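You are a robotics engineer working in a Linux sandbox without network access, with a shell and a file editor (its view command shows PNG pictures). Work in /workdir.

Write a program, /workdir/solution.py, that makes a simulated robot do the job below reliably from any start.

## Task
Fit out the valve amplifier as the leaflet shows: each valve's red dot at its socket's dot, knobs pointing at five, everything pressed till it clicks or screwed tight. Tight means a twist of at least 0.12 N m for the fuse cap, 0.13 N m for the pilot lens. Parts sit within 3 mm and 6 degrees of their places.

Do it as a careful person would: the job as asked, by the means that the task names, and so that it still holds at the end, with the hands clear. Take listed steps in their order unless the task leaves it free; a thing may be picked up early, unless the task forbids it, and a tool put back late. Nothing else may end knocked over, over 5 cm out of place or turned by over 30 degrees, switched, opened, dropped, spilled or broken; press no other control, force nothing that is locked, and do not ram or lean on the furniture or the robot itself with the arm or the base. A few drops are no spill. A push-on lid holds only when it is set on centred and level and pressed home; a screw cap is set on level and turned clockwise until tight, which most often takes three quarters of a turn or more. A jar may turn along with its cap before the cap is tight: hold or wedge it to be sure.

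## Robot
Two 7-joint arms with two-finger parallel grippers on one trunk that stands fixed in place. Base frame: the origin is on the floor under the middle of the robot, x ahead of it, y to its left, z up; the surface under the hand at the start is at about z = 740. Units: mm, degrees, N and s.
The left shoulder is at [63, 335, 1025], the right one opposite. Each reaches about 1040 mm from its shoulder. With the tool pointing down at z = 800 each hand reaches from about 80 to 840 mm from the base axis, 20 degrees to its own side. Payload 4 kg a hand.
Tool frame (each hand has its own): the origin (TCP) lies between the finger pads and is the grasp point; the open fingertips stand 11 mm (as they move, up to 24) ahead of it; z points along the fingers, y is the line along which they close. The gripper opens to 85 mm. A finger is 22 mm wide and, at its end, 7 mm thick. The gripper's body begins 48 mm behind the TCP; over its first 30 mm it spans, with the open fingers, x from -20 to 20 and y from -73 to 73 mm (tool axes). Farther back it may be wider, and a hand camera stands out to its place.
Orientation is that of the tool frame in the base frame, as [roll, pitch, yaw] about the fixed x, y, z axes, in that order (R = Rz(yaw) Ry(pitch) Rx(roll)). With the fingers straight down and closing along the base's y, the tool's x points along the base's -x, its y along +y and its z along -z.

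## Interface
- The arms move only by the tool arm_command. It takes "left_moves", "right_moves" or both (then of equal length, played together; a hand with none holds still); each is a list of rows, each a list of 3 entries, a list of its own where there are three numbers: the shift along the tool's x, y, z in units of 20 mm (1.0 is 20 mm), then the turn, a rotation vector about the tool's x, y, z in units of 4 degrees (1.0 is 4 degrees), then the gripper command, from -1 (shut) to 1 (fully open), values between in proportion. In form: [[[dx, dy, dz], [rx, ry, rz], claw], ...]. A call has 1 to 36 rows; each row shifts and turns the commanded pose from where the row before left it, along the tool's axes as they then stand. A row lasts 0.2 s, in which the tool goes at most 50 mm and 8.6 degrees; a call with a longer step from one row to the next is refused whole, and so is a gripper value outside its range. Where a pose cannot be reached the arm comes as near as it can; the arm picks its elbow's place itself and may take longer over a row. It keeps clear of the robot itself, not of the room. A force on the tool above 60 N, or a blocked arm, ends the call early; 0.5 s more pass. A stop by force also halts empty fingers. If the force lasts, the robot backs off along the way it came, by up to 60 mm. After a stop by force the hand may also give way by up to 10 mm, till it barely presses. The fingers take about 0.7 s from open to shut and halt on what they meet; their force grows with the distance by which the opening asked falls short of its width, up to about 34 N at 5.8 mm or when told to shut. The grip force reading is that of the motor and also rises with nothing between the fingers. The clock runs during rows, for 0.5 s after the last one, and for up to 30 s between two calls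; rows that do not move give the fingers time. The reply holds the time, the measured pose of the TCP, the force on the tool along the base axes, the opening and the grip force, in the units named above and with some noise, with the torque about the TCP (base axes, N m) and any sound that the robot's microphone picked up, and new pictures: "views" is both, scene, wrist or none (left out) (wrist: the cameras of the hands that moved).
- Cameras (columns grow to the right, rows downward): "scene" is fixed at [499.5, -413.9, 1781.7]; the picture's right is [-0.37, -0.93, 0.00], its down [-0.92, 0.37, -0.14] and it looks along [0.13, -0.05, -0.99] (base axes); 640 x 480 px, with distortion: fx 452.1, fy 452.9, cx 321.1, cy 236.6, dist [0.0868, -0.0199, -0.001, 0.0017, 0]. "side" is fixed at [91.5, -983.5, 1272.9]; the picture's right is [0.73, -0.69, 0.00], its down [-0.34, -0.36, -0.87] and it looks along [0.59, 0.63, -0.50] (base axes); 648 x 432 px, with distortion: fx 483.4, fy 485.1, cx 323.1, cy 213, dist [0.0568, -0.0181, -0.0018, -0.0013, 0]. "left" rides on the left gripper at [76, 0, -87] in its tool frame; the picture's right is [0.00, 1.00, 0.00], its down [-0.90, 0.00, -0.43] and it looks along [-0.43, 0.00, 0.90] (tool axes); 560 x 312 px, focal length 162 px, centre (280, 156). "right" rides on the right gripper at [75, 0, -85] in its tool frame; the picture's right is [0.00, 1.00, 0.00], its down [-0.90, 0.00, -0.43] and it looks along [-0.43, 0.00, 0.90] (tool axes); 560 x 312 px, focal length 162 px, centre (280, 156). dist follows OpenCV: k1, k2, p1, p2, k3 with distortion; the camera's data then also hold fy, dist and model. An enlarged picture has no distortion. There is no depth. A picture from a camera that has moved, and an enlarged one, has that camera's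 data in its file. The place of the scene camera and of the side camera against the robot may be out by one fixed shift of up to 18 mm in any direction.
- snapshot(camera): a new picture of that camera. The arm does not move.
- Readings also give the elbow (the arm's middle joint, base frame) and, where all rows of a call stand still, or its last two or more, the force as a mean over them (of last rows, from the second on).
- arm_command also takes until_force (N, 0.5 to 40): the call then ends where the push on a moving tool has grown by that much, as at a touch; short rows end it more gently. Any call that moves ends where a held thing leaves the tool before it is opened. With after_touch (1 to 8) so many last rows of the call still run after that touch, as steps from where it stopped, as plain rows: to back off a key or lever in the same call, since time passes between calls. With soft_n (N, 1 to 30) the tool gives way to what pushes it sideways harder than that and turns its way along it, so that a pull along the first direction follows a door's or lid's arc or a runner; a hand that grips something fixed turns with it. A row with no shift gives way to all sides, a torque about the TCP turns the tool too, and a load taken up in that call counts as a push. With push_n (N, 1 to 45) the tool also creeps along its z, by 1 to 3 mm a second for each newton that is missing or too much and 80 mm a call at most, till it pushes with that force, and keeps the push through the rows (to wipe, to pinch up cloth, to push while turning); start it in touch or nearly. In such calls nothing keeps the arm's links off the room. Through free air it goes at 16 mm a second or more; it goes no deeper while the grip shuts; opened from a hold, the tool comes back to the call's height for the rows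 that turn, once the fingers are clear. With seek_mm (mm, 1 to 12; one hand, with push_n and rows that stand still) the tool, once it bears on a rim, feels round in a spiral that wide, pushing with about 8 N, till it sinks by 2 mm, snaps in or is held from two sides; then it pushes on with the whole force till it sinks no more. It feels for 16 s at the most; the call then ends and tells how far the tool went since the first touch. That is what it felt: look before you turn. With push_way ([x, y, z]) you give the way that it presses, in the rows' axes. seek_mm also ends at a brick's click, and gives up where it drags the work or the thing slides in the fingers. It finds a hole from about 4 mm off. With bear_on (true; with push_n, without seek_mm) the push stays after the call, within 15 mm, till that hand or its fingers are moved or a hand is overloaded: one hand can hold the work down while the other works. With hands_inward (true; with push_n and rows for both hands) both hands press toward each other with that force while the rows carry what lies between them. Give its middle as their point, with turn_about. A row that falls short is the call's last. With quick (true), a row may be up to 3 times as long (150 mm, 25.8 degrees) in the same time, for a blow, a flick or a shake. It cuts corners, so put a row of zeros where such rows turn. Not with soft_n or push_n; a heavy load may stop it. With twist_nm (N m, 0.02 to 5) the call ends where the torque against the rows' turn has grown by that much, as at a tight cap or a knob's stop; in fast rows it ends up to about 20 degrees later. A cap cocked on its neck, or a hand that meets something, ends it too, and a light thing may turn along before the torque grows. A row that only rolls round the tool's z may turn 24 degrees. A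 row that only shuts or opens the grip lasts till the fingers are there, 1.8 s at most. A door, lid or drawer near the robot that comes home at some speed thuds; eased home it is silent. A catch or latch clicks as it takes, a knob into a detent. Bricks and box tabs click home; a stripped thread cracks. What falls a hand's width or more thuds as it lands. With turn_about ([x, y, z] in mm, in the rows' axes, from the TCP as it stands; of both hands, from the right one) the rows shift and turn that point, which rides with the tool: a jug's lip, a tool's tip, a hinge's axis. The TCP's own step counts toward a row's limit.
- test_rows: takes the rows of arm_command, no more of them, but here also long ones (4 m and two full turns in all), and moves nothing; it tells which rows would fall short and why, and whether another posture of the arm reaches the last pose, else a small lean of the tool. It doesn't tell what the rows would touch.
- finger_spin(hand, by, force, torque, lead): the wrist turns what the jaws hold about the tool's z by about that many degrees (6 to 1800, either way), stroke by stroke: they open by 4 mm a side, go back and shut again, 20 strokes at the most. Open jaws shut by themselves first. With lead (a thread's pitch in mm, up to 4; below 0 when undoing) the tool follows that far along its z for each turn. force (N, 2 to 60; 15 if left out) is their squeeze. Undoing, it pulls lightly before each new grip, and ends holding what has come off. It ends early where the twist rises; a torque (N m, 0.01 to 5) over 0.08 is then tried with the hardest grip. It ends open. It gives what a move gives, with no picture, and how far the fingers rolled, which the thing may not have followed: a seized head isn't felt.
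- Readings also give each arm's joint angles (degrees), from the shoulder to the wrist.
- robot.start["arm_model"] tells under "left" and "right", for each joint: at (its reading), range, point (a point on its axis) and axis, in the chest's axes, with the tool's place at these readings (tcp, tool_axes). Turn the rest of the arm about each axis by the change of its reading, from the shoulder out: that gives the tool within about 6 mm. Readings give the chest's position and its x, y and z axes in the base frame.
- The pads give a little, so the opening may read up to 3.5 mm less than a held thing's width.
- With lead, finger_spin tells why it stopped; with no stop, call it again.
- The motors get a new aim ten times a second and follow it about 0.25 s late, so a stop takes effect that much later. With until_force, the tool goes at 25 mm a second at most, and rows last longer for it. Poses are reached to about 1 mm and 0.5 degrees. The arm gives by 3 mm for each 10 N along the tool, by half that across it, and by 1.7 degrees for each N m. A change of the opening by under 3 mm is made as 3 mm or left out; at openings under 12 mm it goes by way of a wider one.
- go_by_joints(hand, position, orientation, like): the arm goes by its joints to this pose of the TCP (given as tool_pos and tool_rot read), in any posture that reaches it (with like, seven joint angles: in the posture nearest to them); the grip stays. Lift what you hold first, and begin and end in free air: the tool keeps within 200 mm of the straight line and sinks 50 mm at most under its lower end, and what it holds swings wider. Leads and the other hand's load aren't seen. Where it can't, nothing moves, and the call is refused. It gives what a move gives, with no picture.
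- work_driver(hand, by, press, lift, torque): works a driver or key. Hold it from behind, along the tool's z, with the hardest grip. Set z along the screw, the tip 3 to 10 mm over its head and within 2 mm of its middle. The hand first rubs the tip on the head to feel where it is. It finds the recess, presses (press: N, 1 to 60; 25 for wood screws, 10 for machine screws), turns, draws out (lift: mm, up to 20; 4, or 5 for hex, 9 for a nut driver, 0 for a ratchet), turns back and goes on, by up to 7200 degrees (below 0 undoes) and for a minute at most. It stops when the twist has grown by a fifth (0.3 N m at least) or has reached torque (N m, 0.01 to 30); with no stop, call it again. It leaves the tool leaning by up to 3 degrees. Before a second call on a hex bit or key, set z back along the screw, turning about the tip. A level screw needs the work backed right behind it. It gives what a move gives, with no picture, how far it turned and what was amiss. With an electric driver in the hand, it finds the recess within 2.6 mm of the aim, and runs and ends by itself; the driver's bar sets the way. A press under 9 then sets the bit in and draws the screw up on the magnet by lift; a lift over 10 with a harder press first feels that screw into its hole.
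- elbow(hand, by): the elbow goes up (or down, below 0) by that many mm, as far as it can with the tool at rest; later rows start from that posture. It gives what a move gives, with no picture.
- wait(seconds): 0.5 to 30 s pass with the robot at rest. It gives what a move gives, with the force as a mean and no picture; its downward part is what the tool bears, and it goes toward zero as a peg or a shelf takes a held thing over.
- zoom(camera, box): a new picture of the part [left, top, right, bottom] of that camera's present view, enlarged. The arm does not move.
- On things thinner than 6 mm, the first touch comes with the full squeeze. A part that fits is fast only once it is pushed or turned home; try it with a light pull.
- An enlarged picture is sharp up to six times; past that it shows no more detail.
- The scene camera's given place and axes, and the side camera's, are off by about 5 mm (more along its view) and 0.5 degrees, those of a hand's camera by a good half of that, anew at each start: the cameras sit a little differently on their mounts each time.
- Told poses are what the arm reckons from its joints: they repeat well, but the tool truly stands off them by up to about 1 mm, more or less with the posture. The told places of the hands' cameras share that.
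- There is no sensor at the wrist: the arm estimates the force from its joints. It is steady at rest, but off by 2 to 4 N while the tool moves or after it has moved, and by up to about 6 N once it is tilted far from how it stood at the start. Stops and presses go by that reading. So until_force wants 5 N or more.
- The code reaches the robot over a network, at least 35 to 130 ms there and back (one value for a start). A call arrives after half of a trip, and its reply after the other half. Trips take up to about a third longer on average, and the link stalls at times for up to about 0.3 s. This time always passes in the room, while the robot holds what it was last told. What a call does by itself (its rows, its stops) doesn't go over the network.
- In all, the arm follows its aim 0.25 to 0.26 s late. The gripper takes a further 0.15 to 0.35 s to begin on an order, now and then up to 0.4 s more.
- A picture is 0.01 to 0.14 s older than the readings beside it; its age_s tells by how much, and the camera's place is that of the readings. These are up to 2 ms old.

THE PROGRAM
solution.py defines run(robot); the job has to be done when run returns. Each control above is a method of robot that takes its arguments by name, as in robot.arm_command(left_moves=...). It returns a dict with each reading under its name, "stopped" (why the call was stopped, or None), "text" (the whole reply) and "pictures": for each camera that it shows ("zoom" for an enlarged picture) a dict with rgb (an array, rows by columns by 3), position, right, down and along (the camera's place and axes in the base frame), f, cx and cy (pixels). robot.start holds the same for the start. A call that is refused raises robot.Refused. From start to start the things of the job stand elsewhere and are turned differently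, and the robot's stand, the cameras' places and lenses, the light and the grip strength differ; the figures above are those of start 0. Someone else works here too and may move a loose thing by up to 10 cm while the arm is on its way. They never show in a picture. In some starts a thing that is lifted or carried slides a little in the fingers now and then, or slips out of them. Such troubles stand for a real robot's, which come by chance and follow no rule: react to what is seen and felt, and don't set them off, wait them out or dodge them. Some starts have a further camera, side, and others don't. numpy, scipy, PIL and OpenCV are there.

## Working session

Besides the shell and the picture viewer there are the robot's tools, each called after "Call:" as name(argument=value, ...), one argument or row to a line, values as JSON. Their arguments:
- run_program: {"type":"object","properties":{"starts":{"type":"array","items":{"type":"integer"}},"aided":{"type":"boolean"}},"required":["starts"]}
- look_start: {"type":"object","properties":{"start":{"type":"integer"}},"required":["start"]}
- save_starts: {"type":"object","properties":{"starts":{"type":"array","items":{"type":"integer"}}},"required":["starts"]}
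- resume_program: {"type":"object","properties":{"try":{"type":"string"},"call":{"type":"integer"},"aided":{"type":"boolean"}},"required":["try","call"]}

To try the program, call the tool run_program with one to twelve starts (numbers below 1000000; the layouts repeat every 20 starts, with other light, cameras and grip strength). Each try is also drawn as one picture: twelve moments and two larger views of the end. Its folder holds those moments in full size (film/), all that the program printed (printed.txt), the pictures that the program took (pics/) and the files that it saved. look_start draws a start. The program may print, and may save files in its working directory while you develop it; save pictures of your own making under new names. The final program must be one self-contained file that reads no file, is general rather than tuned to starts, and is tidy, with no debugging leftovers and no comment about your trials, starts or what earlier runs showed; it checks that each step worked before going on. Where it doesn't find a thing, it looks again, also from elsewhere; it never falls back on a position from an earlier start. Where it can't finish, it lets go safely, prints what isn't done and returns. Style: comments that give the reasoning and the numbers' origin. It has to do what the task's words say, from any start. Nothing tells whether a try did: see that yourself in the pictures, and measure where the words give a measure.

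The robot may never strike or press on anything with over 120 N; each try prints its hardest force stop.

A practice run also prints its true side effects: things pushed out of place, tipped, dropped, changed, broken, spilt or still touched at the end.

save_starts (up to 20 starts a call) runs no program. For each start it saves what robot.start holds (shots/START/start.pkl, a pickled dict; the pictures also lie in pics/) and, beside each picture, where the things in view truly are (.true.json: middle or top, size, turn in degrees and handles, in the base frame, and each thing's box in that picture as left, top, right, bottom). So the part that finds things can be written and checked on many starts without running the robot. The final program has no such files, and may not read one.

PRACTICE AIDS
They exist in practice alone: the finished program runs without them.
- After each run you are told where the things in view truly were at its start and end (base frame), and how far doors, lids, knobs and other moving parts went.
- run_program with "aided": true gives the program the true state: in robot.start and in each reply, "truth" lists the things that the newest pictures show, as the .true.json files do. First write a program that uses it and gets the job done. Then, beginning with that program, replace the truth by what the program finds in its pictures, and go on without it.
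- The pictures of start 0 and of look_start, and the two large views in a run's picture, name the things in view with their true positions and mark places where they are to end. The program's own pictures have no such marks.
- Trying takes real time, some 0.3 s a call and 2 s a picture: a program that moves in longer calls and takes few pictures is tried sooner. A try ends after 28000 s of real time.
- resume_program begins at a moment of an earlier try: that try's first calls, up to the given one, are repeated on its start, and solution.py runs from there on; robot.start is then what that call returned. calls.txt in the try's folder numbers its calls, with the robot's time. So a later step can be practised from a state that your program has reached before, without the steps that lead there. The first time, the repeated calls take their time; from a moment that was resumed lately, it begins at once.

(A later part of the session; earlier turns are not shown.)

```bash
cd /workdir && cat src/30_pictures.py src/40_bench.py
```

```text
# ---------------------------------------------------------------- pictures


class Camera:
    """What is learnt about the hand camera at the start: how it truly sits on its mount (a shift,
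    and a turn in hundredths of a radian, along its own axes) and what it shows for neutral grey."""

    def __init__(self):
        self.error = np.zeros(6)
        self.neutral = vec(150, 150, 150)


class Picture:
    def __init__(self, data, camera, hand=None):
        self.rgb, self.f = data["rgb"], data["f"]
        self.centre = vec(data["cx"], data["cy"]) - 0.5  # array indices count from a pixel's middle
        self.told_eye = np.array(data["position"], float)
        self.told_axes = Rotation.from_matrix(np.c_[data["right"], data["down"], data["along"]]).as_matrix()
        self.camera, self.hand, self.layers = camera, hand, None
        self.correct(camera.error)
        self.grain = np.clip((self.eye[2] - 760) / max(-self.axes[2, 2], 0.5) / self.f, 0.1, 2)  # mm to a pixel

    def correct(self, error):
        self.eye = self.told_eye + self.told_axes @ error[:3]
        self.axes = self.told_axes @ Rotation.from_rotvec(error[3:] / 100).as_matrix()

    def pixels(self, points):
        q = (points - self.eye) @ self.axes
        return (self.f * q[..., :2] / np.maximum(q[..., 2:], 1) + self.centre).astype(np.float32)

    def on_level(self, pixels, z):
        ways = np.c_[(pixels - self.centre) / self.f, np.ones(len(pixels))] @ self.axes.T
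        return self.eye + ways * (z - self.eye[2]) / ways[:, 2:]

    def holds(self, points, border=2):
        pixels = self.pixels(points)
        return np.all((pixels > border) & (pixels < vec(*self.rgb.shape[1::-1]) - 1 - border), -1)

    def shows(self, points, others=()):
        shown = self.holds(points)
        for thing in [*others, self.hand] if self.hand else others:
            shown[shown] = ~thing.hides(points[shown], self.eye)
        return shown

    def prepare(self):
        """Lightness and two colour ratios as logarithms, which shade and exposure hardly change;
        from them, how well each pixel fits each of COLOURS, from -1 to 1."""
        if self.layers is not None:
            return
        rgb = cv2.GaussianBlur(self.rgb.astype(np.float32), (0, 0), 0.7)
        s = np.log((rgb + 3) / self.camera.neutral).astype(np.float32)
        unclipped = 1 - ramp(rgb.min(2), 205, 235)
        light, a, b = s.mean(2), (s[..., 0] - s[..., 1]) * unclipped, (s[..., 2] - s[..., 1]) * unclipped
        grey, pale = 1 - ramp(np.hypot(a, b), 0.06, 0.125), 1 - ramp(np.hypot(a, b), 0.16, 0.32)
        self.tone = np.dstack([light, a, b])
        red = ramp(a + 1.5 * np.minimum(b, 0), 0.22, 0.42)  # a valve's dot speaks neither for it nor against
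        self.layers = 2 * np.concatenate([
            grey + red / 2,
            grey * ramp(light, -1.35, -1.05) * (1 - ramp(light, -0.1, 0.3)) + red / 2,
            grey * ramp(light, -0.6, -0.25) + red / 2,
            pale * ramp(light, -0.8, -0.5),
            (1 - ramp(np.hypot(a - 0.03, b + 0.03), 0.09, 0.15)) * (1 - ramp(light, -0.75, -0.45)),
            pale * ramp(light, -0.35, -0.05),
            red,
            ramp(-a, 0.2, 0.5),
            ramp(a, 0.3, 0.4) * (1 - ramp(a + 1.5 * b, 0.3, 0.5)) * ramp(b, -0.6, -0.45),
            ramp(-a - b, 0.055, 0.1) * (1 - ramp(a, 0.28, 0.36)) * ramp(a, 0.07, 0.12),
            ramp(-b, 0.04, 0.14),
            ramp(light - cv2.GaussianBlur(light, (0, 0), 2.5 / self.grain), 0.02, 0.15)]).astype(np.float32) - 1

    def likeness(self, points, colours):
        self.prepare()
        pixels = self.pixels(points).reshape(-1, points.shape[-2], 2)
        pixels[..., 1] = np.clip(pixels[..., 1], 0, len(self.rgb) - 1) + colours * len(self.rgb)
        return cv2.remap(self.layers, pixels, None, cv2.INTER_LINEAR).reshape(points.shape[:-1])

    def tones(self, points):
        self.prepare()
        pixels = self.pixels(points).reshape(-1, points.shape[-2], 2)
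        return cv2.remap(self.tone, pixels, None, cv2.INTER_LINEAR, borderMode=cv2.BORDER_REPLICATE).reshape(points.shape)


class Sight:
    """What one picture should show of a thing, and how well it does."""

    def __init__(self, thing, picture, others):
        self.picture = picture
        skin, edges = thing.shape.seen_from(thing.local(picture.eye))
        self.skin = skin[picture.shows(thing.at(skin[:, :3]), others)]
        self.edges = edges[picture.shows(thing.at(edges[:, :3]), others)]
        self.share = self.skin[:, 4].sum() / (skin[:, 4].sum() + 1e-9) if len(self.edges) else 0.0
        self.pixel = np.linalg.norm(thing.middle - picture.eye) / picture.f

    def scores(self, feet, axes, blur):
        """For each trial pose: the colours' fit (-1 to 1) plus the contrast across the edges (0 to 1)."""
        def placed(local):
            return feet[:, None] + local @ axes.transpose(0, 2, 1)

        colours = self.picture.likeness(placed(self.skin[:, :3]), self.skin[:, 3])
        reach = self.edges[:, 3:6] * max(self.pixel, blur)
        jump = self.picture.tones(placed(self.edges[:, :3] + reach)) - self.picture.tones(placed(self.edges[:, :3] - reach))
        contrast = np.tanh(np.linalg.norm(jump * np.float32([1.5, 4, 4]), axis=-1))
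        return np.average(colours, 1, self.skin[:, 4]) + np.average(contrast, 1, self.edges[:, 6])


def freedoms_of(thing, height=False):
    """The ways in which a thing at rest can be off: rows of a shift and a turn."""
    rows = [0, 1] + [2] * height
    if not thing.standing or not thing.shape.turned:
        rows.append(5)
    return np.eye(6)[rows]


def fit(thing, pictures, others=(), freedoms=None, step=2.0, finest=0.12):
    """The thing, moved to where it matches the pictures best: a pattern search with shrinking
    steps. A turn counts by how far it moves the thing's ends."""
    freedoms = freedoms_of(thing) if freedoms is None else freedoms
    pattern = grid(*[(0, -1, 1)] * len(freedoms)) @ freedoms
    sights = None
    for _ in range(40):
        if sights is None:
            sights = [s for s in (Sight(thing, p, others) for p in pictures) if s.share > 0.15]
        if not sights:
            thing = thing.moved(0)
            thing.score = -1.0
            break
        turnings = Rotation.from_rotvec(pattern[:, 3:] * step / thing.shape.size).as_matrix()
        feet = thing.middle + pattern[:, :3] * step + turnings @ (thing.foot - thing.middle)
        axes = turnings @ thing.axes
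        scores = np.average([s.scores(feet, axes, 0.6 * step) for s in sights], 0, [s.share for s in sights])
        best = int(np.argmax(scores))
        thing = Thing(thing.shape, feet[best], axes[best])
        thing.score = scores[best]
        if best == 0:
            if step <= finest * 1.1:
                break
            step /= 2
            sights = None if 0.4 < step <= 0.8 else sights
    return thing


def with_dot(part, pictures, others=()):
    """The standing valve, turned so that its x axis points to its red dots: one on the dome at two
    thirds of the glass' radius, one on its side. None if neither shows."""
    shape, around = part.shape, level(np.arange(360.0))
    glass = np.linalg.norm(shape.solids[-1].corners[0, :2])
    dots = [(0.66 * glass, shape.length - 0.13 * glass, 0.42, 0.91), (*shape.dot, 1.0, 0.0)]
    found = np.zeros(3)
    for picture in pictures:
        for radius, height, outward, upward in dots:
            middles = part.at(around * radius + UP * height)
            slant = np.sum((around * outward + UP * upward) @ part.axes.T * unit(picture.eye - middles), 1)
            strips = middles[:, None] + np.linspace(-3, 3, 7)[:, None] * ((UP * outward - around * upward) @ part.axes.T)[:, None]
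            red = (picture.likeness(strips, np.full(7, COLOURS.index("red"))).mean(1) + 1) / 2 * picture.shows(middles, others)
            peak = np.argmax(red * (slant > 0.3))
            if slant[peak] > 0.3 and red[peak] > 0.5 and red[peak] - red[[peak - 70, peak - 290]].max() > 0.35:
                near = around @ around[peak] > np.cos(5.5 / radius)  # a dot is 7 mm wide
                found += unit(red[near] @ around[near]) * (slant[peak] * radius) ** 2
    if not found.any():
        return None
    return part.moved(0, turn(part.axes[:, 2], azimuth_of(found)))


def lid_likeness(can, picture):
    """How much the end of the lying can that faces the camera looks like the closed one. That
    mirrors the bench round a small dark hole; the open end is dark all over."""
    end = UP * can.shape.length * (can.local(picture.eye)[2] > can.shape.length / 2)
    ring = level(np.arange(0, 360.0, 15))
    hole, face = (np.median(picture.tones(can.at(end + ring * radius))[:, 0]) for radius in (2, 9.5))
    return 2 * face - hole
# ---------------------------------------------------------------- what stands where

HOLDERS = {RACK: 1, STAND: 1, FUSE_BLOCK: 1}
KIT = {RECTIFIER: 1, POWER: 2, PREAMP: 3, CAN: 3, LENS: 1, KNOB: 3, CAP: 1, BULB: 1, FUSE: 1}
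BIG_VALVES = [RECTIFIER, POWER]
# Holes in the holders: x, y and the height at which a part's foot rests in them.
HOLES = {RACK: [(BIG_VALVES, x, y, 8) for x in (-60, 0, 60) for y in (-28, 28)]
         + [([PREAMP], x, y, 14) for x in (-60, 0, 60) for y in (-28, 28)],
         FUSE_BLOCK: [([FUSE], x, 0, 4) for x in (-30, 30)], STAND: []}
MAP_CORNER, MAP_SIZE = vec(150, -1100), np.array([850, 1300])  # the right arm's part of the bench
LEAST_SCORE = 0.55  # true matches score 0.7 to 1.6


def upright(shape, foot, yaw=0.0):
    return Thing(shape, foot, turn(UP, yaw))


def lying(shape, under, azimuth):
    """On its side over the point `under`, with its top toward the azimuth."""
    axes = turn(UP, azimuth) @ turn([0, 1, 0], 90 + shape.droop)
    low = (shape.hull - UP * shape.length / 2) @ axes[2]
    return Thing(shape, under - UP * low.min() - axes[:, 2] * shape.length / 2, axes)


def covers(thing, points, border=0.0):
    """Which of the points lie over or under the thing."""
    outline = cv2.convexHull(thing.at(thing.shape.hull)[:, :2].astype(np.float32))[:, 0]
    outward = unit((np.roll(outline, -1, 0) - outline) @ [[0, -1], [1, 0]])
    covered = np.linalg.norm(points[:, :2] - thing.middle[:2], axis=1) < thing.shape.size + border
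    covered[covered] = (points[covered, :2] @ outward.T - np.sum(outward * outline, 1)).max(1) < border
    return covered


def overlap(one, other):
    """Whether two findings claim the same space. A part may stand in a holder or lie on it."""
    small, large = sorted((one, other), key=lambda t: t.shape.size)
    if large.shape in HOLDERS and small.shape not in HOLDERS:
        return small.foot[2] < large.foot[2] + 2 + small.shape.radius * (not small.standing) and covers(large, small.middle[None])[0]
    core = small.at(UP * np.linspace(0.25, 0.75, 3)[:, None] * small.shape.length)
    return covers(large, core, 0.6 * small.shape.radius * small.shape.turned).any()


def template(thing, count=40):
    """A few points of the thing as seen from above, and a ring of points just outside it."""
    skin, _ = thing.shape.seen_from(thing.local(thing.middle + 350 * UP))
    total = np.cumsum(skin[:, 4])
    skin = skin[np.searchsorted(total, spread(count, 1) * total[-1])]
    hull, ways = thing.at(thing.shape.hull), level(np.arange(16) * 22.5)
    middle = thing.at(skin[:, :3]).mean(0)
    outside = middle + ways * (((hull - middle) @ ways.T).max(0) + 3)[:, None]
    return thing.at(skin[:, :3]), skin[:, 3], outside


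def guesses(thing, yaws, spots, pictures, others, count):
    """Copies of the thing, which is given at the origin, on those spots and with those yaws at
    which its colours fit best."""
    inside, colours, outside = template(thing)
    core = np.argsort(np.linalg.norm(inside[:, :2], axis=1))[:12]
    main = np.bincount(colours[core].astype(int)).argmax()
    eyes = np.array([p.eye for p in pictures])
    slant = np.linalg.norm(spots[:, None, :2] - eyes[:, :2], axis=-1) / (eyes[:, 2] - spots[:, 2:])
    slant[~np.array([p.holds(spots + thing.middle, 12) for p in pictures]).T] = np.inf
    rows = [np.zeros((0, 5))]
    for i, picture in enumerate(pictures):
        mine = spots[(slant.argmin(1) == i) & np.isfinite(slant[:, i])]
        probe = np.r_[[[0, 0, 0]], level(np.arange(6) * 60.0) * min(thing.shape.radius / 2, 8)] + UP * inside[core, 2].mean()
        for part in np.array_split(mine, len(mine) // 20000 + 1) if len(mine) else []:
            part = part[picture.likeness(part[:, None] + probe, np.full(7, main)).mean(1) > -0.3]
            part = part[picture.shows(part + probe[0], others)]
            for yaw in yaws if len(part) else []:
                turning = turn(UP, yaw).T
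                score = (picture.likeness(part[:, None] + inside @ turning, colours).mean(1)
                         - 0.4 * picture.likeness(part[:, None] + outside @ turning, np.full(len(outside), main)).mean(1))
                rows.append(np.c_[part, 0 * score + yaw, score][score > 0.35])
    rows, found = np.concatenate(rows), []
    while len(rows) and len(found) < count:
        best = rows[rows[:, 4].argmax()]
        turning = turn(UP, best[3])
        found.append(Thing(thing.shape, best[:3] + turning @ thing.foot, turning @ thing.axes))
        apart = np.linalg.norm(rows[:, :2] - best[:2], axis=1) > max(0.8 * thing.shape.radius, 0.3 * thing.shape.length, 6)
        rows = rows[apart | (np.abs(wrap(rows[:, 3] - best[3])) > 50) & (not thing.standing)]
    return found


class Bench:
    """The chassis, the things that are known to be round it, and whatever else is in the way."""

    def __init__(self, chassis):
        self.chassis, self.level = chassis, chassis.foot[2] - PLATE
        self.ledge = Thing(LEDGE, chassis.foot, chassis.axes)
        self.loose, self.fitted, self.mistaken = [], [], []
        self.clutter, self.common = np.zeros(MAP_SIZE // 2, bool), None

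    def things(self, *but):
        return [t for t in [self.chassis, self.ledge, *self.loose, *self.fitted] if t not in but]

    def parts(self, *shapes):
        return [t for t in self.loose if t.shape in shapes]

    def missing(self, shape):
        return {**HOLDERS, **KIT}[shape] - sum(t.shape is shape for t in self.loose + self.fitted)

    def replace(self, old, new=None):
        self.loose = [t for t in self.loose if t is not old] + ([new] if new else [])

    def free_spots(self, step, leftmost):
        spots = self.chassis.at(np.insert(grid(np.arange(-470, 125, step), np.arange(-540, leftmost, step)), 2, -PLATE, 1))
        for thing in [self.chassis, *self.loose]:
            spots = spots[~covers(thing, spots)]
        return spots

    def refit(self, thing, pictures, step=2.0):
        """Fits the thing to the two pictures that look down on it most steeply."""
        pictures = [p for p in pictures if p.shows(np.array([thing.foot, thing.middle, thing.top])).all()]
        pictures.sort(key=lambda p: angle_between(p.eye - thing.middle, UP))
        return fit(thing, pictures[:2], self.things(thing, self.ledge), step=step, finest=0.25)

    def recognise(self, part, pictures):
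        """The best reading of a part in close pictures. From afar the two big valves look alike, and
        what lies may have been taken end for end, or may be propped up on something."""
        shapes, others = BIG_VALVES if part.shape in BIG_VALVES else [part.shape], self.things(part, self.ledge)
        if part.standing:
            return max((fit(Thing(s, part.foot, part.axes), pictures, others) for s in shapes), key=lambda t: t.score)
        way, under = azimuth_of(part.axes[:, 2]), vec(*part.middle[:2], self.ground(part.middle))
        trials = [lying(shape, under + level(way) * slide, way + flip + skew) for shape in shapes
                  for flip in (0, 180) for slide, skew in ((0, 0), (-8, 0), (8, 0), (0, -15), (0, 15))]
        flat = fit(max((fit(t, pictures[:1], others, finest=0.5) for t in trials), key=lambda t: t.score), pictures, others, step=1)
        propped = fit(flat, pictures, others, np.r_[freedoms_of(flat, True), [[0, 0, 0, *flat.axes[:, 1]]]])
        return propped if propped.score > flat.score + 0.15 and propped.middle[2] > flat.middle[2] + 2 else flat

    def ground(self, point):
        """The height of what a part would lie on there."""
        return max([self.level] + [t.foot[2] + t.shape.solids[0].corners[:, 2].max()
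                                   for t in [self.chassis, *self.parts(*HOLDERS)] if covers(t, point[None], -5)[0]])

    def candidates(self, shape, pictures, widely):
        # From 390 mm left of the chassis on lie the guitar's own knobs, which look like parts from afar.
        spots = self.free_spots(5 if shape in HOLDERS else 2.5, 540 if widely else 480 if shape in BIG_VALVES else 390)
        holes = [holder.at(vec(*place)) + vec(*off, 0) for holder in self.parts(*HOLDERS)
                 for shapes, *place in HOLES[holder.shape] if shape in shapes for off in grid(*[(-4, -2, 0, 2, 4)] * 2)]
        trials = [(upright(shape, 0 * UP), [0], np.array(holes), 1)] if holes else []
        if shape in HOLDERS:
            trials.append((upright(shape, 0 * UP), range(0, 180, 10), spots, 1))
        elif shape is not FUSE:
            trials.append((upright(shape, 0 * UP), [0] if shape.turned else range(0, 360, 20), spots, 1))
        if shape.turned and (widely or shape not in (CAP, BULB, FUSE)):
            trials.append((lying(shape, 0 * UP, 0), range(0, 360, 15), spots, 2))
        return [guess for thing, yaws, where, times in trials
                for guess in guesses(thing, yaws, where, pictures, self.things(self.ledge), times * (self.missing(shape) + 5))]

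    def search(self, pictures, widely=False):
        """Adds the best matches for the missing things. Large and plain ones go first, since a small
        part also matches a patch of a large one; the two big valves compete with each other."""
        for shapes in ([RACK], [STAND], [FUSE_BLOCK], [LENS], [KNOB], [CAN], BIG_VALVES, [PREAMP], [CAP], [BULB], [FUSE]):
            found = [self.refit(t, pictures, 4.0 if shape in HOLDERS else 2.0) for shape in shapes if self.missing(shape) > 0
                     for t in self.candidates(shape, pictures, widely)
                     if not any(overlap(t, o) for o in self.loose + [m for m in self.mistaken if m.shape is shape])]
            for thing in sorted(found, key=lambda t: -t.score):
                if thing.score < LEAST_SCORE or self.missing(thing.shape) < 1 or any(overlap(thing, t) for t in self.loose):
                    continue
                if thing.shape.dot and thing.standing and not with_dot(thing, pictures):
                    continue
                self.loose.append(thing)
                if thing.shape is STAND:
                    self.loose = [t for t in self.loose if t.shape is not RAIL] + [
                        upright(RAIL, thing.at(vec(x, 0, 4)), thing.yaw + 90) for x in (-24, 24)]

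    def gone(self, pictures, *but):
        """The known things that these pictures show plainly not to be where they were."""
        found = []
        for thing in self.parts(*HOLDERS, *KIT):
            sights = [Sight(thing, p, self.things(thing, self.ledge)) for p in pictures
                      if thing not in but and p.holds(thing.middle) and angle_between(p.eye - thing.middle, UP) < 45]
            plain = [s.picture for s in sights if s.share > 0.7]
            if plain:
                now = self.refit(thing, plain, 1.0)
                if -1 < now.score < LEAST_SCORE - 0.2 or np.linalg.norm(now.middle - thing.middle) > 4:
                    found.append(thing)
        return found

    def map_clutter(self, pictures):
        """The bench and the mats are the common colours; any other patch is something standing there."""
        cells = np.insert(grid(*[np.arange(0, n, 2) for n in MAP_SIZE]) + MAP_CORNER + 0.5, 2, self.level + 12, 1)
        slant = np.array([np.where(p.holds(cells), np.linalg.norm(unit(p.eye - cells)[:, :2], axis=1), 1) for p in pictures])
        views = []
        for i, picture in enumerate(pictures):
            mine = np.flatnonzero((slant.argmin(0) == i) & (slant[i] < 0.55))
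            mine = mine[:len(mine) // 100 * 100]
            if len(mine):
                colour = picture.tones(cells[mine].reshape(-1, 100, 3)).reshape(-1, 3)[:, 1:]
                views.append((picture, mine, tuple(np.clip(colour * 50 + 50, 0, 99).astype(int).T)))
        if self.common is None:
            counts = np.zeros((100, 100))
            for picture, mine, (a, b) in views:
                np.add.at(counts, (a[::7], b[::7]), picture.shows(cells[mine[::7]], self.things()))
            self.common = ndimage.binary_dilation(counts > 0.002 * counts.sum(), iterations=2)
        odd = self.clutter.ravel().copy()
        for picture, mine, bins in views:
            odd[mine] = ~self.common[bins]
            mine = mine[odd[mine]]
            odd[mine] = picture.shows(cells[mine], self.things())
        for thing in self.loose:
            odd[odd] = ~covers(thing, cells[odd], 4)
        self.clutter = ndimage.binary_opening(odd.reshape(self.clutter.shape), np.ones((3, 3)))
```

```bash
cd /workdir && cat src/45_relief.py src/50_arm.py src/55_holds.py
```

```text
@functools.lru_cache(64)
def heights_of(thing):
    """For each solid of the thing: the map's cells under it and the height of its top there."""
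    found = []
    for solid in thing.shape.solids:
        corners = thing.at(solid.corners)[:, :2] - MAP_CORNER
        low, high = np.clip([corners.min(0), corners.max(0) + 2], 0, MAP_SIZE).astype(int)
        cells = grid(np.arange(low[0], high[0]), np.arange(low[1], high[1]))
        enter, leave = solid.crossing(thing.local(np.insert(cells + MAP_CORNER, 2, 0, 1)), thing.axes[2:])
        found.append((tuple(cells[leave > enter].astype(int).T), leave[leave > enter]))
    return found


class Relief:
    """Heights above the bench in cells of 1 mm, grown sideways by each of MARGINS. What is above
    them is clear, and stays clear on the way straight up."""

    MARGINS = (1, 2, 3, 5, 10)

    def __init__(self, level_z, things=(), clutter=None):
        self.level = float(level_z)
        heights = np.zeros(MAP_SIZE, np.uint8)
        if clutter is not None:
            heights[:] = 25 * np.kron(clutter, np.ones((2, 2), np.uint8))  # the guitar's knobs and their block
            heights[:, -150:] = 100  # the guitar
        for thing in things:
            for cells, top in heights_of(thing):
                heights[cells] = np.maximum(heights[cells], np.clip(np.ceil(top - level_z), 0, 255))
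        self.grown = {m: cv2.dilate(heights, cv2.getStructuringElement(cv2.MORPH_ELLIPSE, (2 * m + 1,) * 2)) for m in self.MARGINS}

    def under(self, points, margin):
        cells = np.clip(np.rint(points[..., :2] - MAP_CORNER.astype(np.float32)).astype(np.int32), 0, MAP_SIZE - 1)
        return self.level + self.grown[margin][cells[..., 0], cells[..., 1]]

    def gaps(self, points, positions, axes, margin):
        """For each tool pose, how far the tool's points are above the grown relief."""
        gaps = []
        for i in range(0, len(positions), 100):
            placed = np.float32(points) @ np.float32(axes[i:i + 100].transpose(0, 2, 1)) + np.float32(positions[i:i + 100, None])
            gaps += list((placed[..., 2] - self.under(placed, margin)).min(1))
        return np.array(gaps)

    def room(self, points, positions, axes):
        """For each tool pose, the widest margin (up to 5) that it keeps; 0 if it would touch."""
        room, clear = np.zeros(len(positions)), np.arange(len(positions))
        for margin in self.MARGINS[:-1]:
            clear = clear[self.gaps(points, positions[clear], axes[clear], margin) > 1 + 0.2 * margin]
            room[clear] = margin
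        return room
# ---------------------------------------------------------------- the arm


def fingertip(width):
    """How far the fingertips stand ahead of the TCP: they swing on links 57 mm long."""
    return np.sqrt(57.15 ** 2 - (width / 2 - 5.5) ** 2) - 32.5


@functools.lru_cache(None)
def fingers(width):
    tip, solids = fingertip(width), []
    for side in (-1, 1):
        for half, thickness, back in ((11, 8, (0, 18)), (11, 11, (18, 28)), (12, 14, (28, 38)), (19.5, 14, (38, 62)),
                                      (13.5, 23, (40, 45)), (13.5, 31, (45, 62))):
            solids.append(block((-half, half), (side * width / 2, side * (width / 2 + thickness)),
                                (tip - back[1], tip - back[0]), step=3 if half < 13 else 6))
    return Shape("fingers", *solids)


# The gripper's body, the wrist and the camera, in the tool's frame.
BODY = Shape("hand", block((-20, 20), (-66, 66), (-95, -48)), drum(-360, -78, 47), block((40, 100), (-26, 26), (-115, -72)))


def hand_points(*widths):
    return np.concatenate([BODY.hull[::3]] + [fingers(round(w)).hull for w in widths])


class Arm:
    """The right arm. Rows are steps from the pose last asked for, so that pose is kept in `aim`."""

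    def __init__(self, robot):
        self.robot, self.camera = robot, Camera()
        self.read(robot.start)
        self.aim, self.opening = (self.position, self.axes), self.width
        self.first = Picture(robot.start["pictures"]["right"], self.camera)
        self.eye, self.eye_axes = (self.first.eye - self.position) @ self.axes, self.axes.T @ self.first.axes
        model, chest = robot.start["arm_model"]["right"], np.array(robot.start["chest position"])
        base, shoulder, _, elbow, _, wrist, _ = np.array(model["point"])
        shoulder = vec(*base[:2], shoulder[2])
        self.shoulder = chest + shoulder @ np.array(robot.start["chest axes"])
        self.links = np.linalg.norm([elbow - shoulder, wrist - elbow, model["tcp"] - wrist], axis=1)

    def read(self, reply):
        self.position = np.array(reply["right_tool_pos"], float)
        self.axes = Rotation.from_euler("xyz", reply["right_tool_rot"], degrees=True).as_matrix()
        self.width, self.force = reply["right_width"], np.array(reply["right_force"])
        self.stopped, self.text = reply["stopped"] or "", reply["text"]
        return reply

    def wrist_joints(self, positions, axes):
        """Reach to spare, and about the last three joints' angles with the elbow up."""
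        upper, fore, hand = self.links
        fingers_way = axes[..., 2]
        line = positions - hand * fingers_way - self.shoulder
        distance = np.linalg.norm(line, axis=-1, keepdims=True)
        side = unit(np.cross(UP, line))
        bend = np.arccos(np.clip((distance ** 2 + fore ** 2 - upper ** 2) / (2 * distance * fore), -1, 1))
        forearm = unit(line) * np.cos(bend) + np.cross(side, unit(line)) * np.sin(bend)
        hinge = unit(np.cross(forearm, fingers_way))

        def angle(a, b, about):
            return np.degrees(np.arctan2(np.sum(np.cross(a, b) * about, -1), np.sum(a * b, -1)))

        spare = np.minimum(upper + fore - distance[..., 0], distance[..., 0] - 270)
        return spare, angle(side, hinge, -forearm), angle(forearm, fingers_way, hinge), angle(hinge, -axes[..., 1], -fingers_way)

    def reaches(self, positions, axes, slack=1.0):
        """The limits are 175, 117 and 175 degrees; the arm picks its elbow itself, hence the margins."""
        spare, q5, q6, q7 = self.wrist_joints(positions, axes)
        return (spare > 5 * slack) & (np.abs(q5) < 125 - 15 * slack) & (q6 > 18 + 8 * slack) & (q6 < 116 - 4 * slack) & (np.abs(q7) < 170 - 15 * slack)

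    def send(self, rows, **options):
        claw = float(np.clip(self.opening / 42.5 - 1, -1, 1))
        self.read(self.robot.arm_command(right_moves=[[*row, claw] for row in rows], views="none", **options))
        if self.stopped or "push_n" in options:
            self.aim = self.position, self.axes

    def rest(self, rows=1, **options):
        self.send([[[0, 0, 0], [0, 0, 0]]] * rows, **options)

    def follow(self, poses, step=40.0, **options):
        """Goes through the poses in straight lines. Returns False if a stop ended that early."""
        rows, (position, axes) = [], self.aim
        for goal, goal_axes in poses:
            turning = Rotation.from_matrix(axes.T @ goal_axes).as_rotvec()
            n = int(max(np.linalg.norm(goal - position) / step, np.degrees(np.linalg.norm(turning)) / 8.4)) + 1
            for _ in range(n):
                rows.append([(axes.T @ (goal - position) / n / 20).tolist(), (np.degrees(turning) / n / 4).tolist()])
                axes = axes @ Rotation.from_rotvec(turning / n).as_matrix()
            position = goal
        rows += [[[0, 0, 0], [0, 0, 0]]] * 2  # the arm is still creeping half a second after its last step
        for first in range(0, len(rows), 36):
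            self.send(rows[first:first + 36], **options)
            if self.stopped:
                return False
        # The joints stick by up to 0.7 mm either way, so a reading corrects the aim only in part.
        error = Rotation.from_matrix(self.axes @ axes.T).as_rotvec()
        share = 0.3 if np.linalg.norm(self.position - position) < 4 and np.linalg.norm(error) < 0.04 else 1.0
        self.aim = position + share * (self.position - position), Rotation.from_rotvec(share * error).as_matrix() @ axes
        return True

    def go(self, position, axes=None, step=40.0, **options):
        """A short straight move that has to arrive."""
        if not self.follow([(position, self.aim[1] if axes is None else axes)], step, **options):
            raise Trouble(self.stopped)

    def by_joints(self, position, axes):
        """Goes to the pose in a fresh posture, when rows have led a joint to its limit."""
        line, (_, q5, q6, q7) = position - self.shoulder, self.wrist_joints(position, axes)
        self.read(self.robot.go_by_joints(
            hand="right", position=position.tolist(), orientation=Rotation.from_matrix(axes).as_euler("xyz", degrees=True).tolist(),
            like=[float(q) for q in (azimuth_of(line), 45, 0, 70, q5, q6, q7)]))
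        self.aim = self.position, self.axes

    def feel(self, position, force=6.0):
        """Creeps toward the position; tells whether it touched something on the way."""
        return not self.follow([(position, self.aim[1])], 2.0, until_force=force)

    def press(self, force, rows=10, **options):
        """Pushes straight down, giving way sideways so that the part finds its own line."""
        self.rest(rows, push_n=force, push_way=(self.axes.T @ -UP).tolist(), **options)

    def grip(self, opening):
        self.opening = opening
        self.rest()

    def picture(self, point=None, across=170.0):
        """An enlarged picture that is `across` mm high at the point."""
        seen = ((point - self.position) @ self.axes - self.eye) @ self.eye_axes
        scale, whole = self.first.f / max(seen[2], 1), vec(*self.first.rgb.shape[1::-1])
        half = whole / 2 * np.clip(across * scale / whole[1], 1 / 6, 1)
        middle = np.clip(self.first.centre + scale * seen[:2], half, whole - half)
        reply = self.robot.zoom(camera="right", box=[*(middle - half).tolist(), *(middle + half).tolist()])
        return Picture(reply["pictures"]["zoom"], self.camera, Thing(fingers(round(self.width)), self.position, self.axes))
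# ---------------------------------------------------------------- ways to hold a part

# width: between the pads. depths: of the fingertips below the top, the best first. home: the
# foot's height over the plate when fitted. entry: how much higher it begins to go in. push: the
# force that takes it home. ending: how one knows that it is there.
Handling = collections.namedtuple("Handling", "width depths home entry push ending")
HANDLING = {
    RECTIFIER: Handling(29, (34, 28, 22), 1.8, 12, 30, "click"),
    POWER: Handling(31, (34, 28, 22), 1.8, 12, 30, "click"),
    PREAMP: Handling(21, (28, 22, 17), 1.5, 14, 22, "click"),
    CAN: Handling(29, (26, 20), 4.5, 54, 22, "click"),
    KNOB: Handling(12, (9, 7), 4, 12, 18, "click"),
    BULB: Handling(10.5, (11, 9), 0, 10, 10, "depth"),
    FUSE: Handling(6.3, (8, 6), -11.5, 21, 8, "depth"),
    CAP: Handling(19.5, (11,), 3.2, 19, 6, "tight"),
    LENS: Handling(19, (18, 15), 3, 23, 6, "tight"),
}
GAPS = (3.5, 6, 10)  # between each open finger and the part

# The tool's pose in the part's frame, the width between the pads, and the opening on the way there.
Hold = collections.namedtuple("Hold", "position axes width opening")


def way_in(axes):
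    """The steepest direction, upward, that leaves the part midway between the fingers."""
    return unit(UP - axes[..., 1] * axes[..., 2:, 1])


def rate_poses(positions, axes, width, arm, relief):
    """For each tool pose: what it costs to grip or let go there (infinite where the hand can't be),
    and the best opening."""
    costs, openings = np.full(positions.shape[:-1], np.inf), np.zeros(positions.shape[:-1])
    trial = arm.reaches(positions, axes) & arm.reaches(positions + 60 * UP, axes, 0.5) & (axes[..., 2, 2] < 0)
    trial[trial] = relief.room(hand_points(width), positions[trial], axes[trial]) > 0
    for gap in GAPS:
        points, room = hand_points(width, width + 2 * gap), np.zeros(trial.shape)
        room[trial] = relief.room(points, positions[trial], axes[trial])
        tilted = (room > 0) & (np.abs(axes[..., 2, 1]) > 0.1)
        room[tilted] = np.minimum(room[tilted], relief.room(points, positions[tilted] + 25 * way_in(axes[tilted]), axes[tilted]))
        # Things are placed to about a millimetre, so the first few millimetres of room count most.
        cost = 10 / np.maximum(room, 1e-9) + 8 / gap
        better = (room > 0) & (cost < costs)
        costs[better], openings[better] = cost[better], width + 2 * gap
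        trial &= room > 0
    return costs + np.abs(arm.wrist_joints(positions, axes)[3]) / 150, openings


class Holds:
    """A table of holds. The fingers' middle line runs through `points`, and the tips reach `past` them."""

    def __init__(self, width, axes, points, past, costs):
        self.width, self.axes, self.costs = width, axes, costs
        self.positions = points - axes[..., 2] * (fingertip(width) - past)[..., None]

    def rate(self, part, arm, relief):
        return rate_poses(part.at(self.positions), part.axes @ self.axes, self.width, arm, relief)

    def best(self, costs, openings):
        """The least cost, with the holds' own added, and its hold."""
        costs = costs + self.costs
        i = np.unravel_index(costs.argmin(), costs.shape)
        return costs[i], Hold(self.positions[i], self.axes[i], self.width, openings[i])


@functools.lru_cache(None)
def top_holds(shape):
    """Holds of a standing part, a row for each heading. The closing line stays level, or the pads
    would tilt the part. A valve feels eight-sided, with a corner at its dot, and turns in the
    fingers unless it is held by two flats. A part that is screwed has to be on the tool's axis."""
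    how = HANDLING[shape]
    headings = np.arange(22.5, 360, 45) if shape.dot else np.arange(0, 360, 15) if shape.turned else vec(0, 180)
    pitch, depth = grid((0, 8, -8, 12, -12, 16, -16, 20, -20, 26, -26, 34, -34, 44, -44), how.depths).T
    past = np.minimum(10, 0.4 * depth)
    return Holds(how.width, attitude(headings[:, None], pitch), np.outer(shape.length - depth + past, UP), past, np.abs(pitch) / 12 + (max(how.depths) - depth) / 10)


def can_stand(hold):
    """Whether the hand, in this hold, stays above the bench when the part is stood up."""
    return hold.position[2] + (hand_points(hold.width, hold.width + 20) @ hold.axes[2]).min() > 3 and abs(hold.axes[2, 1]) < 0.1


@functools.lru_cache(None)
def side_holds(shape):
    """Holds across a lying part, whose x axis points down. Those that let it be stood up at once
    lean toward its top; with the others it has to be laid down again, which costs more."""
    width = HANDLING[shape].width
    roll, flip, pitch, share, past = grid((0, 15, -15, 30, -30), (0, 180), (45, 54, 62, 70, 80, 90, 105, 120),
                                          (0.3, 0.42, 0.55, 0.68, 0.8), (8, 5, 2.5, 0.5)).T
    axes = attitude(roll + flip, np.where(flip, -pitch, pitch))
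    beyond = np.where(pitch < 90, 1 - share, -share) * shape.length * np.cos(np.radians(pitch)) + shape.radius + past - fingertip(width)
    fits = (beyond < 44) & (np.minimum(share, 1 - share) * shape.length > min(11, 0.4 * shape.length))  # clear of the palm, well on the pads
    costs = np.abs(pitch - 65) / 20 + 6 * np.abs(share - 0.55) + np.exp(1 - past / 2.5) + np.abs(roll) / 15
    holds = Holds(width, axes[fits], np.outer(share[fits] * shape.length, UP), past[fits], costs[fits])
    holds.costs += [0 if can_stand(Hold(*pose, width, 0)) else 6 for pose in zip(holds.positions, holds.axes)]
    return holds


@functools.lru_cache(None)
def end_holds(shape):
    """Holds of a lying part by its two ends, for one that has no room beside it. The pads, 22 mm
    wide, may be off its middle."""
    flip, lean, off, past = grid((1, -1), (0, 10, -10, 20, -20, 32, -32, 45, -45), (0, 3, -3, 6, -6), (6, 3)).T
    closing = np.outer(flip, UP)
    axes = np.stack([np.cross(closing, level(lean)), closing, level(lean)], -1)
    points = level(lean + 90) * off[:, None] + UP * shape.length / 2
    return Holds(shape.length, axes, points, past, 7 + np.abs(lean) / 20 + np.abs(off) / 3 + 3 / past)


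def holds_for(part):
    if part.standing:
        return [top_holds(part.shape)]
    return [side_holds(part.shape)] + ([end_holds(part.shape)] if part.shape.length < 65 else [])
```

```bash
cd /workdir && cat src/60_looking.py
```

```text
# ---------------------------------------------------------------- getting about and looking


def red_dots(picture):
    """The middles of the small round red patches, in pixels."""
    r, g = np.float32(picture.rgb.transpose(2, 0, 1)[:2])
    count, labels, boxes, _ = cv2.connectedComponentsWithStats(np.uint8((r - g > 0.3 * (r + g + 10)) & (r > 90)))
    found = []
    for i in range(1, count):
        x, y, w, h, area = boxes[i]
        if area >= max(12, 0.6 * w * h) and min(x, y) > 3 and x + w < r.shape[1] - 3 and y + h < r.shape[0] - 3:
            near = np.s_[y - 3:y + h + 3, x - 3:x + w + 3]
            redness, inside = (r - g)[near], labels[near] == i
            weight = ramp(redness, np.median(redness[~inside]), np.percentile(redness[inside], 70))
            found.append(vec(*ndimage.center_of_mass(weight * ndimage.binary_dilation(inside, iterations=2))[::-1]) + (x - 3, y - 3))
    return np.array(found).reshape(-1, 2)


def chassis_in(pictures, level_z):
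    """The chassis, from the pattern of the six red dots at its sockets; None if no picture has it."""
    best, least = None, 6 * 4.0
    for picture in pictures:
        dots = picture.on_level(red_dots(picture), level_z + PLATE)
        for first, third in itertools.permutations(dots, 2):
            guess = upright(CHASSIS, 0 * UP, azimuth_of(first - third) - 90)
            guess.foot = (first + third) / 2 - guess.at(SOCKET_DOTS[1])
            misfit = np.linalg.norm(guess.at(SOCKET_DOTS)[:, None] - dots, axis=-1).min(1).sum()
            if misfit < least and abs(guess.yaw) < 90:  # the pattern is the same from behind
                best, least = guess, misfit
    return best


def calibrate(chassis, pictures, camera):
    """Finds the chassis' place and the camera's error together, from the dots seen from all round."""
    seen = []
    for picture in pictures:
        pixels = red_dots(picture)
        off = np.linalg.norm(picture.on_level(pixels, chassis.foot[2])[:, None] - chassis.at(SOCKET_DOTS), axis=-1)
        if (off.min(1) < 16).any():
            seen.append((picture, pixels[off.min(1) < 16], off.argmin(1)[off.min(1) < 16]))

    def misses(x):
        dots = upright(CHASSIS, x[6:9], x[9]).at(SOCKET_DOTS)
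        for picture in pictures:
            picture.correct(x[:6])
        return np.concatenate([(p.on_level(pixels, x[8]) - dots[which])[:, :2].ravel() for p, pixels, which in seen])

    result = least_squares(misses, np.r_[camera.error, chassis.foot, chassis.yaw], loss="soft_l1", f_scale=0.3)
    if len(seen) < 4 or np.median(np.abs(misses(result.x))) > 1:
        raise Trouble("the sockets' dots don't agree between the pictures")
    camera.error, chassis = result.x[:6], upright(CHASSIS, result.x[6:9], result.x[9])
    # The plate is the colour reference: a warm grey, with 5 % more red and 14 % less blue than green.
    plate = chassis.at(np.insert(grid(np.arange(-90, 20, 6), np.arange(-170, 170, 6)), 2, 0, 1))
    colours = [p.rgb[tuple(np.int32(p.pixels(plate[p.shows(plate)])).T[::-1])] for p, _, _ in seen]
    camera.neutral = (np.median(np.concatenate(colours), 0) + 3) * np.exp([-0.05, 0, 0.145])
    return chassis


class Scout:
    """Moves the hand about above the bench and keeps the knowledge of the bench up to date."""

    def __init__(self, robot):
        self.robot, self.arm = robot, Arm(robot)
        self.bench, self.held, self.reliefs = None, None, {}

    def relief(self, *but):
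        if not self.bench:
            return Relief(740)  # the level that the robot is told
        key = (*self.bench.things(*but), self.bench.clutter.tobytes())
        if key not in self.reliefs:
            self.reliefs = {**dict(list(self.reliefs.items())[-3:]), key: Relief(self.bench.level, key[:-1], self.bench.clutter)}
        return self.reliefs[key]

    def route(self, start, end, points, relief):
        """Poses that lead from above one pose to above the other, 22 mm clear of everything. The
        hand may turn either way round, and tilt early or late, to keep within its joints."""
        begin, finish = angles_of(start[1]), angles_of(end[1])
        short = wrap(finish[0] - begin[0])
        for swing, power in itertools.product((short, short - np.sign(short) * 360), (1, 3, 1 / 3)):
            change = vec(swing, *(finish - begin)[1:])
            t = np.linspace(0, 1, int(max(np.linalg.norm(end[0] - start[0]) / 30, np.abs(change).sum() / 7)) + 2)
            axes = np.array([attitude(*begin + change * [s, s ** power, s ** power]) for s in t])
            positions = start[0] + t[:, None] * (end[0] - start[0])
            low = positions[:, 2] + (points @ axes[:, 2].T).min(0) - relief.level - 25  # above a stray lying part
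            z = positions[:, 2] + np.maximum(0, 22 - np.minimum(relief.gaps(points, positions, axes, 10), low))
            z = ndimage.maximum_filter1d(z, 3)
            positions[:, 2] = np.minimum(np.maximum.accumulate(z), np.maximum.accumulate(z[::-1])[::-1])
            last_joint = self.arm.wrist_joints(positions, axes)[3]
            if self.arm.reaches(positions, axes, 0)[1:].all() and np.abs(np.diff(last_joint)).max() < 90:
                return list(zip(positions, axes))
        return None

    def outline(self):
        """Points on the hand and on what it holds, in the tool's frame."""
        if self.held:
            return np.r_[hand_points(self.arm.width), self.held.at(self.held.shape.hull[::3])]
        return hand_points(self.arm.width, self.arm.opening)

    def rise(self):
        position, axes = self.arm.aim
        gap = self.relief().gaps(self.outline(), position[None], axes[None], 5)[0]
        if gap < 10:
            self.arm.go(position + UP * (12 - gap), step=20)

    def travel(self, position, axes):
        """Straight up, across, and straight down to the pose."""
        arm, relief, points = self.arm, self.relief(), self.outline()
        poses = self.route(arm.aim, (position, axes), points, relief)
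        if not poses:
            middle = (arm.shoulder + vec(450, -150, -50), attitude(-20, 10))  # the middle of the arm's ranges
            legs = self.route(arm.aim, middle, points, relief), self.route(middle, (position, axes), points, relief)
            if not all(legs):
                raise Trouble("the arm has no way there")
            poses = legs[0] + legs[1]
        if not arm.follow(poses, 45):
            raise Trouble(arm.stopped)
        if np.linalg.norm(arm.position - poses[-1][0]) > 6 or Rotation.from_matrix(arm.axes @ axes.T).magnitude() > 0.06:
            arm.by_joints(*poses[-1])
        if np.linalg.norm(arm.aim[0] - position) > 1:
            arm.go(position, axes, 25)

    def look(self, point, across, *offsets, heading=0, pitch=15):
        """A picture of the point, with the camera at about the first of these offsets from it that
        can be had. Farther off and nearer to the robot will do where the arm must."""
        arm = self.arm
        inward = -level(azimuth_of(point - arm.shoulder))
        choices = grid(range(len(offsets)), (1, 1.2, 1.5), (0, 40, 90, 160), range(-180, 180, 30), (-10, 5, 15, 25, 35, 45))
        eyes = point + np.array(offsets)[choices[:, 0].astype(int)] * choices[:, 1:2] + inward * choices[:, 2:3]
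        known = {tuple(a): attitude(*a) for a in np.unique(choices[:, 3:], axis=0)}
        axes = np.array([known[tuple(a)] for a in choices[:, 3:]])
        positions = eyes - axes @ arm.eye
        seen = np.einsum("ni,nij->nj", unit(point - eyes), axes) @ arm.eye_axes
        # The fingers begin 12 degrees below the picture's middle.
        good = arm.reaches(positions, axes) & (seen[:, 1] < 0.03) & (seen[:, 2] > 0.85)
        cost = choices[:, :3] @ [1, 3, 0.03] + np.abs(wrap(choices[:, 3] - heading)) / (150 - 120 * bool(heading)) + np.abs(choices[:, 4] - pitch) / (40 - 30 * (pitch != 15))
        for i in sorted(np.flatnonzero(good), key=lambda i: cost[i]):
            if self.relief().gaps(self.outline(), positions[i:i + 1], axes[i:i + 1], 10)[0] > 22:
                self.travel(positions[i], axes[i])
                return arm.picture(point, across)
        raise Trouble("the camera can't get there")

    def sweep(self, shift=0.0):
        """Twelve pictures from 350 mm up that cover the right arm's part of the bench."""
        self.arm.opening = 85
        z = self.bench.level if self.bench else 740
        return [self.look(vec(x + shift, y + shift, z), 300, 360 * UP)
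                for x, ys in ((430, 1), (600, -1), (770, 1)) for y in (-830, -600, -370, -140)[::ys]]

    def find_chassis(self):
        for shift in (0, -50, 40):
            pictures = self.sweep(shift)
            chassis = chassis_in(pictures, 740)
            if chassis:
                break
        else:
            raise Trouble("the chassis is not to be seen")
        self.bench, middle = Bench(chassis), chassis.at(SOCKET_DOTS.mean(0))
        # Turning the hand shows the camera's sideways error, tilting it the error in depth.
        close = [self.look(middle, 150, vec(*offset), heading=heading, pitch=pitch) for heading, pitch, offset in (
            (60, 15, (0, 20, 240)), (-90, 15, (0, -20, 240)), (0, 15, (0, 0, 175)), (0, 45, (-100, 0, 200)),
            (30, 45, (-80, -50, 200)), (0, -10, (55, 0, 200)), (180, 15, (-30, 0, 220)))]
        self.bench = Bench(calibrate(chassis, pictures + close, self.arm.camera))
        return pictures

    def close_look(self, thing, azimuths=()):
        """A close picture from straight above, or at a slant from the first azimuth with a clear view."""
        points = thing.at(UP * np.linspace(0.2, 1, 5)[:, None] * thing.shape.length)
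        offsets = [level(a) * 140 + UP * (150 + thing.shape.length * thing.standing / 2) for a in azimuths]
        offsets.sort(key=lambda o: sum(t.hides(points, thing.middle + o).sum() for t in self.bench.things(thing)))
        above = UP * (190 + thing.shape.length * thing.standing / 2)
        return self.look(thing.middle, max(2.4 * thing.shape.size, 80), *offsets or [above])

    def examine(self, part):
        """What close pictures make of a part: None if it isn't there."""
        way = azimuth_of(self.arm.shoulder - part.middle if part.standing else part.axes[:, 2])
        if part.shape is CAN and not part.standing:
            slants = [[way], [way + 180]]
        else:
            slants = [way + vec(90, -90, 45, -45, 135, -135)] if part.shape.dot else []
        self.arm.opening = 85
        views = [self.close_look(part, azimuths) for azimuths in [[], *slants]]
        found = self.bench.recognise(part, views[:1] if part.shape is CAN else views)
        if found.score < LEAST_SCORE:
            return None
        score = found.score
        if part.shape is CAN and not part.standing:
            lid = max(views[1:], key=lambda view: lid_likeness(found, view))
            found = found.moved(0, turn(UP, 180 * (found.local(lid.eye)[2] < CAN.length / 2)))
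        if found.shape.dot and found.standing:
            found = with_dot(found, views, self.bench.things(part))
        if found:
            found.score, found.views = score, views
        return found

    def take_stock(self, pictures, widely=False):
        """Finds what is missing in the pictures and checks each find from close by. A wrong find
        may have stood in the way of a right one, so the search is then made anew."""
        bench = self.bench
        for _ in range(8):
            bench.loose = [t for t in bench.loose if t.views or t.shape not in KIT]
            bench.search(pictures, widely)
            for part in [t for t in bench.parts(*KIT) if not t.views]:
                found = self.examine(part)
                bench.replace(part, found)
                if not found:
                    bench.mistaken.append(part)
                elif found.shape is not part.shape:
                    rivals = [t for t in bench.parts(found.shape) if t.views]
                    if len(rivals) + sum(t.shape is found.shape for t in bench.fitted) > KIT[found.shape]:
                        bench.mistaken.append(part)
                        bench.replace(min(rivals, key=lambda t: t.score))
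                if not found or found.shape is not part.shape:
                    break
            else:
                break
        bench.loose, bench.mistaken = [t for t in bench.loose if t.views or t.shape not in KIT], []
        bench.map_clutter(pictures)

    def look_again(self, *lost):
        """Brings the knowledge of the bench up to date after something has moved."""
        bench = self.bench
        for shift, widely in ((0, False), (-60, True)):
            pictures = self.sweep(shift) + [self.look(thing.middle, 260, 260 * UP) for thing in lost]
            for thing in [*lost, *bench.gone(pictures)]:
                bench.replace(thing)
            self.take_stock(pictures, widely)
            if not any(bench.missing(shape) > 0 for shape in [*HOLDERS, *KIT]):
                return
```

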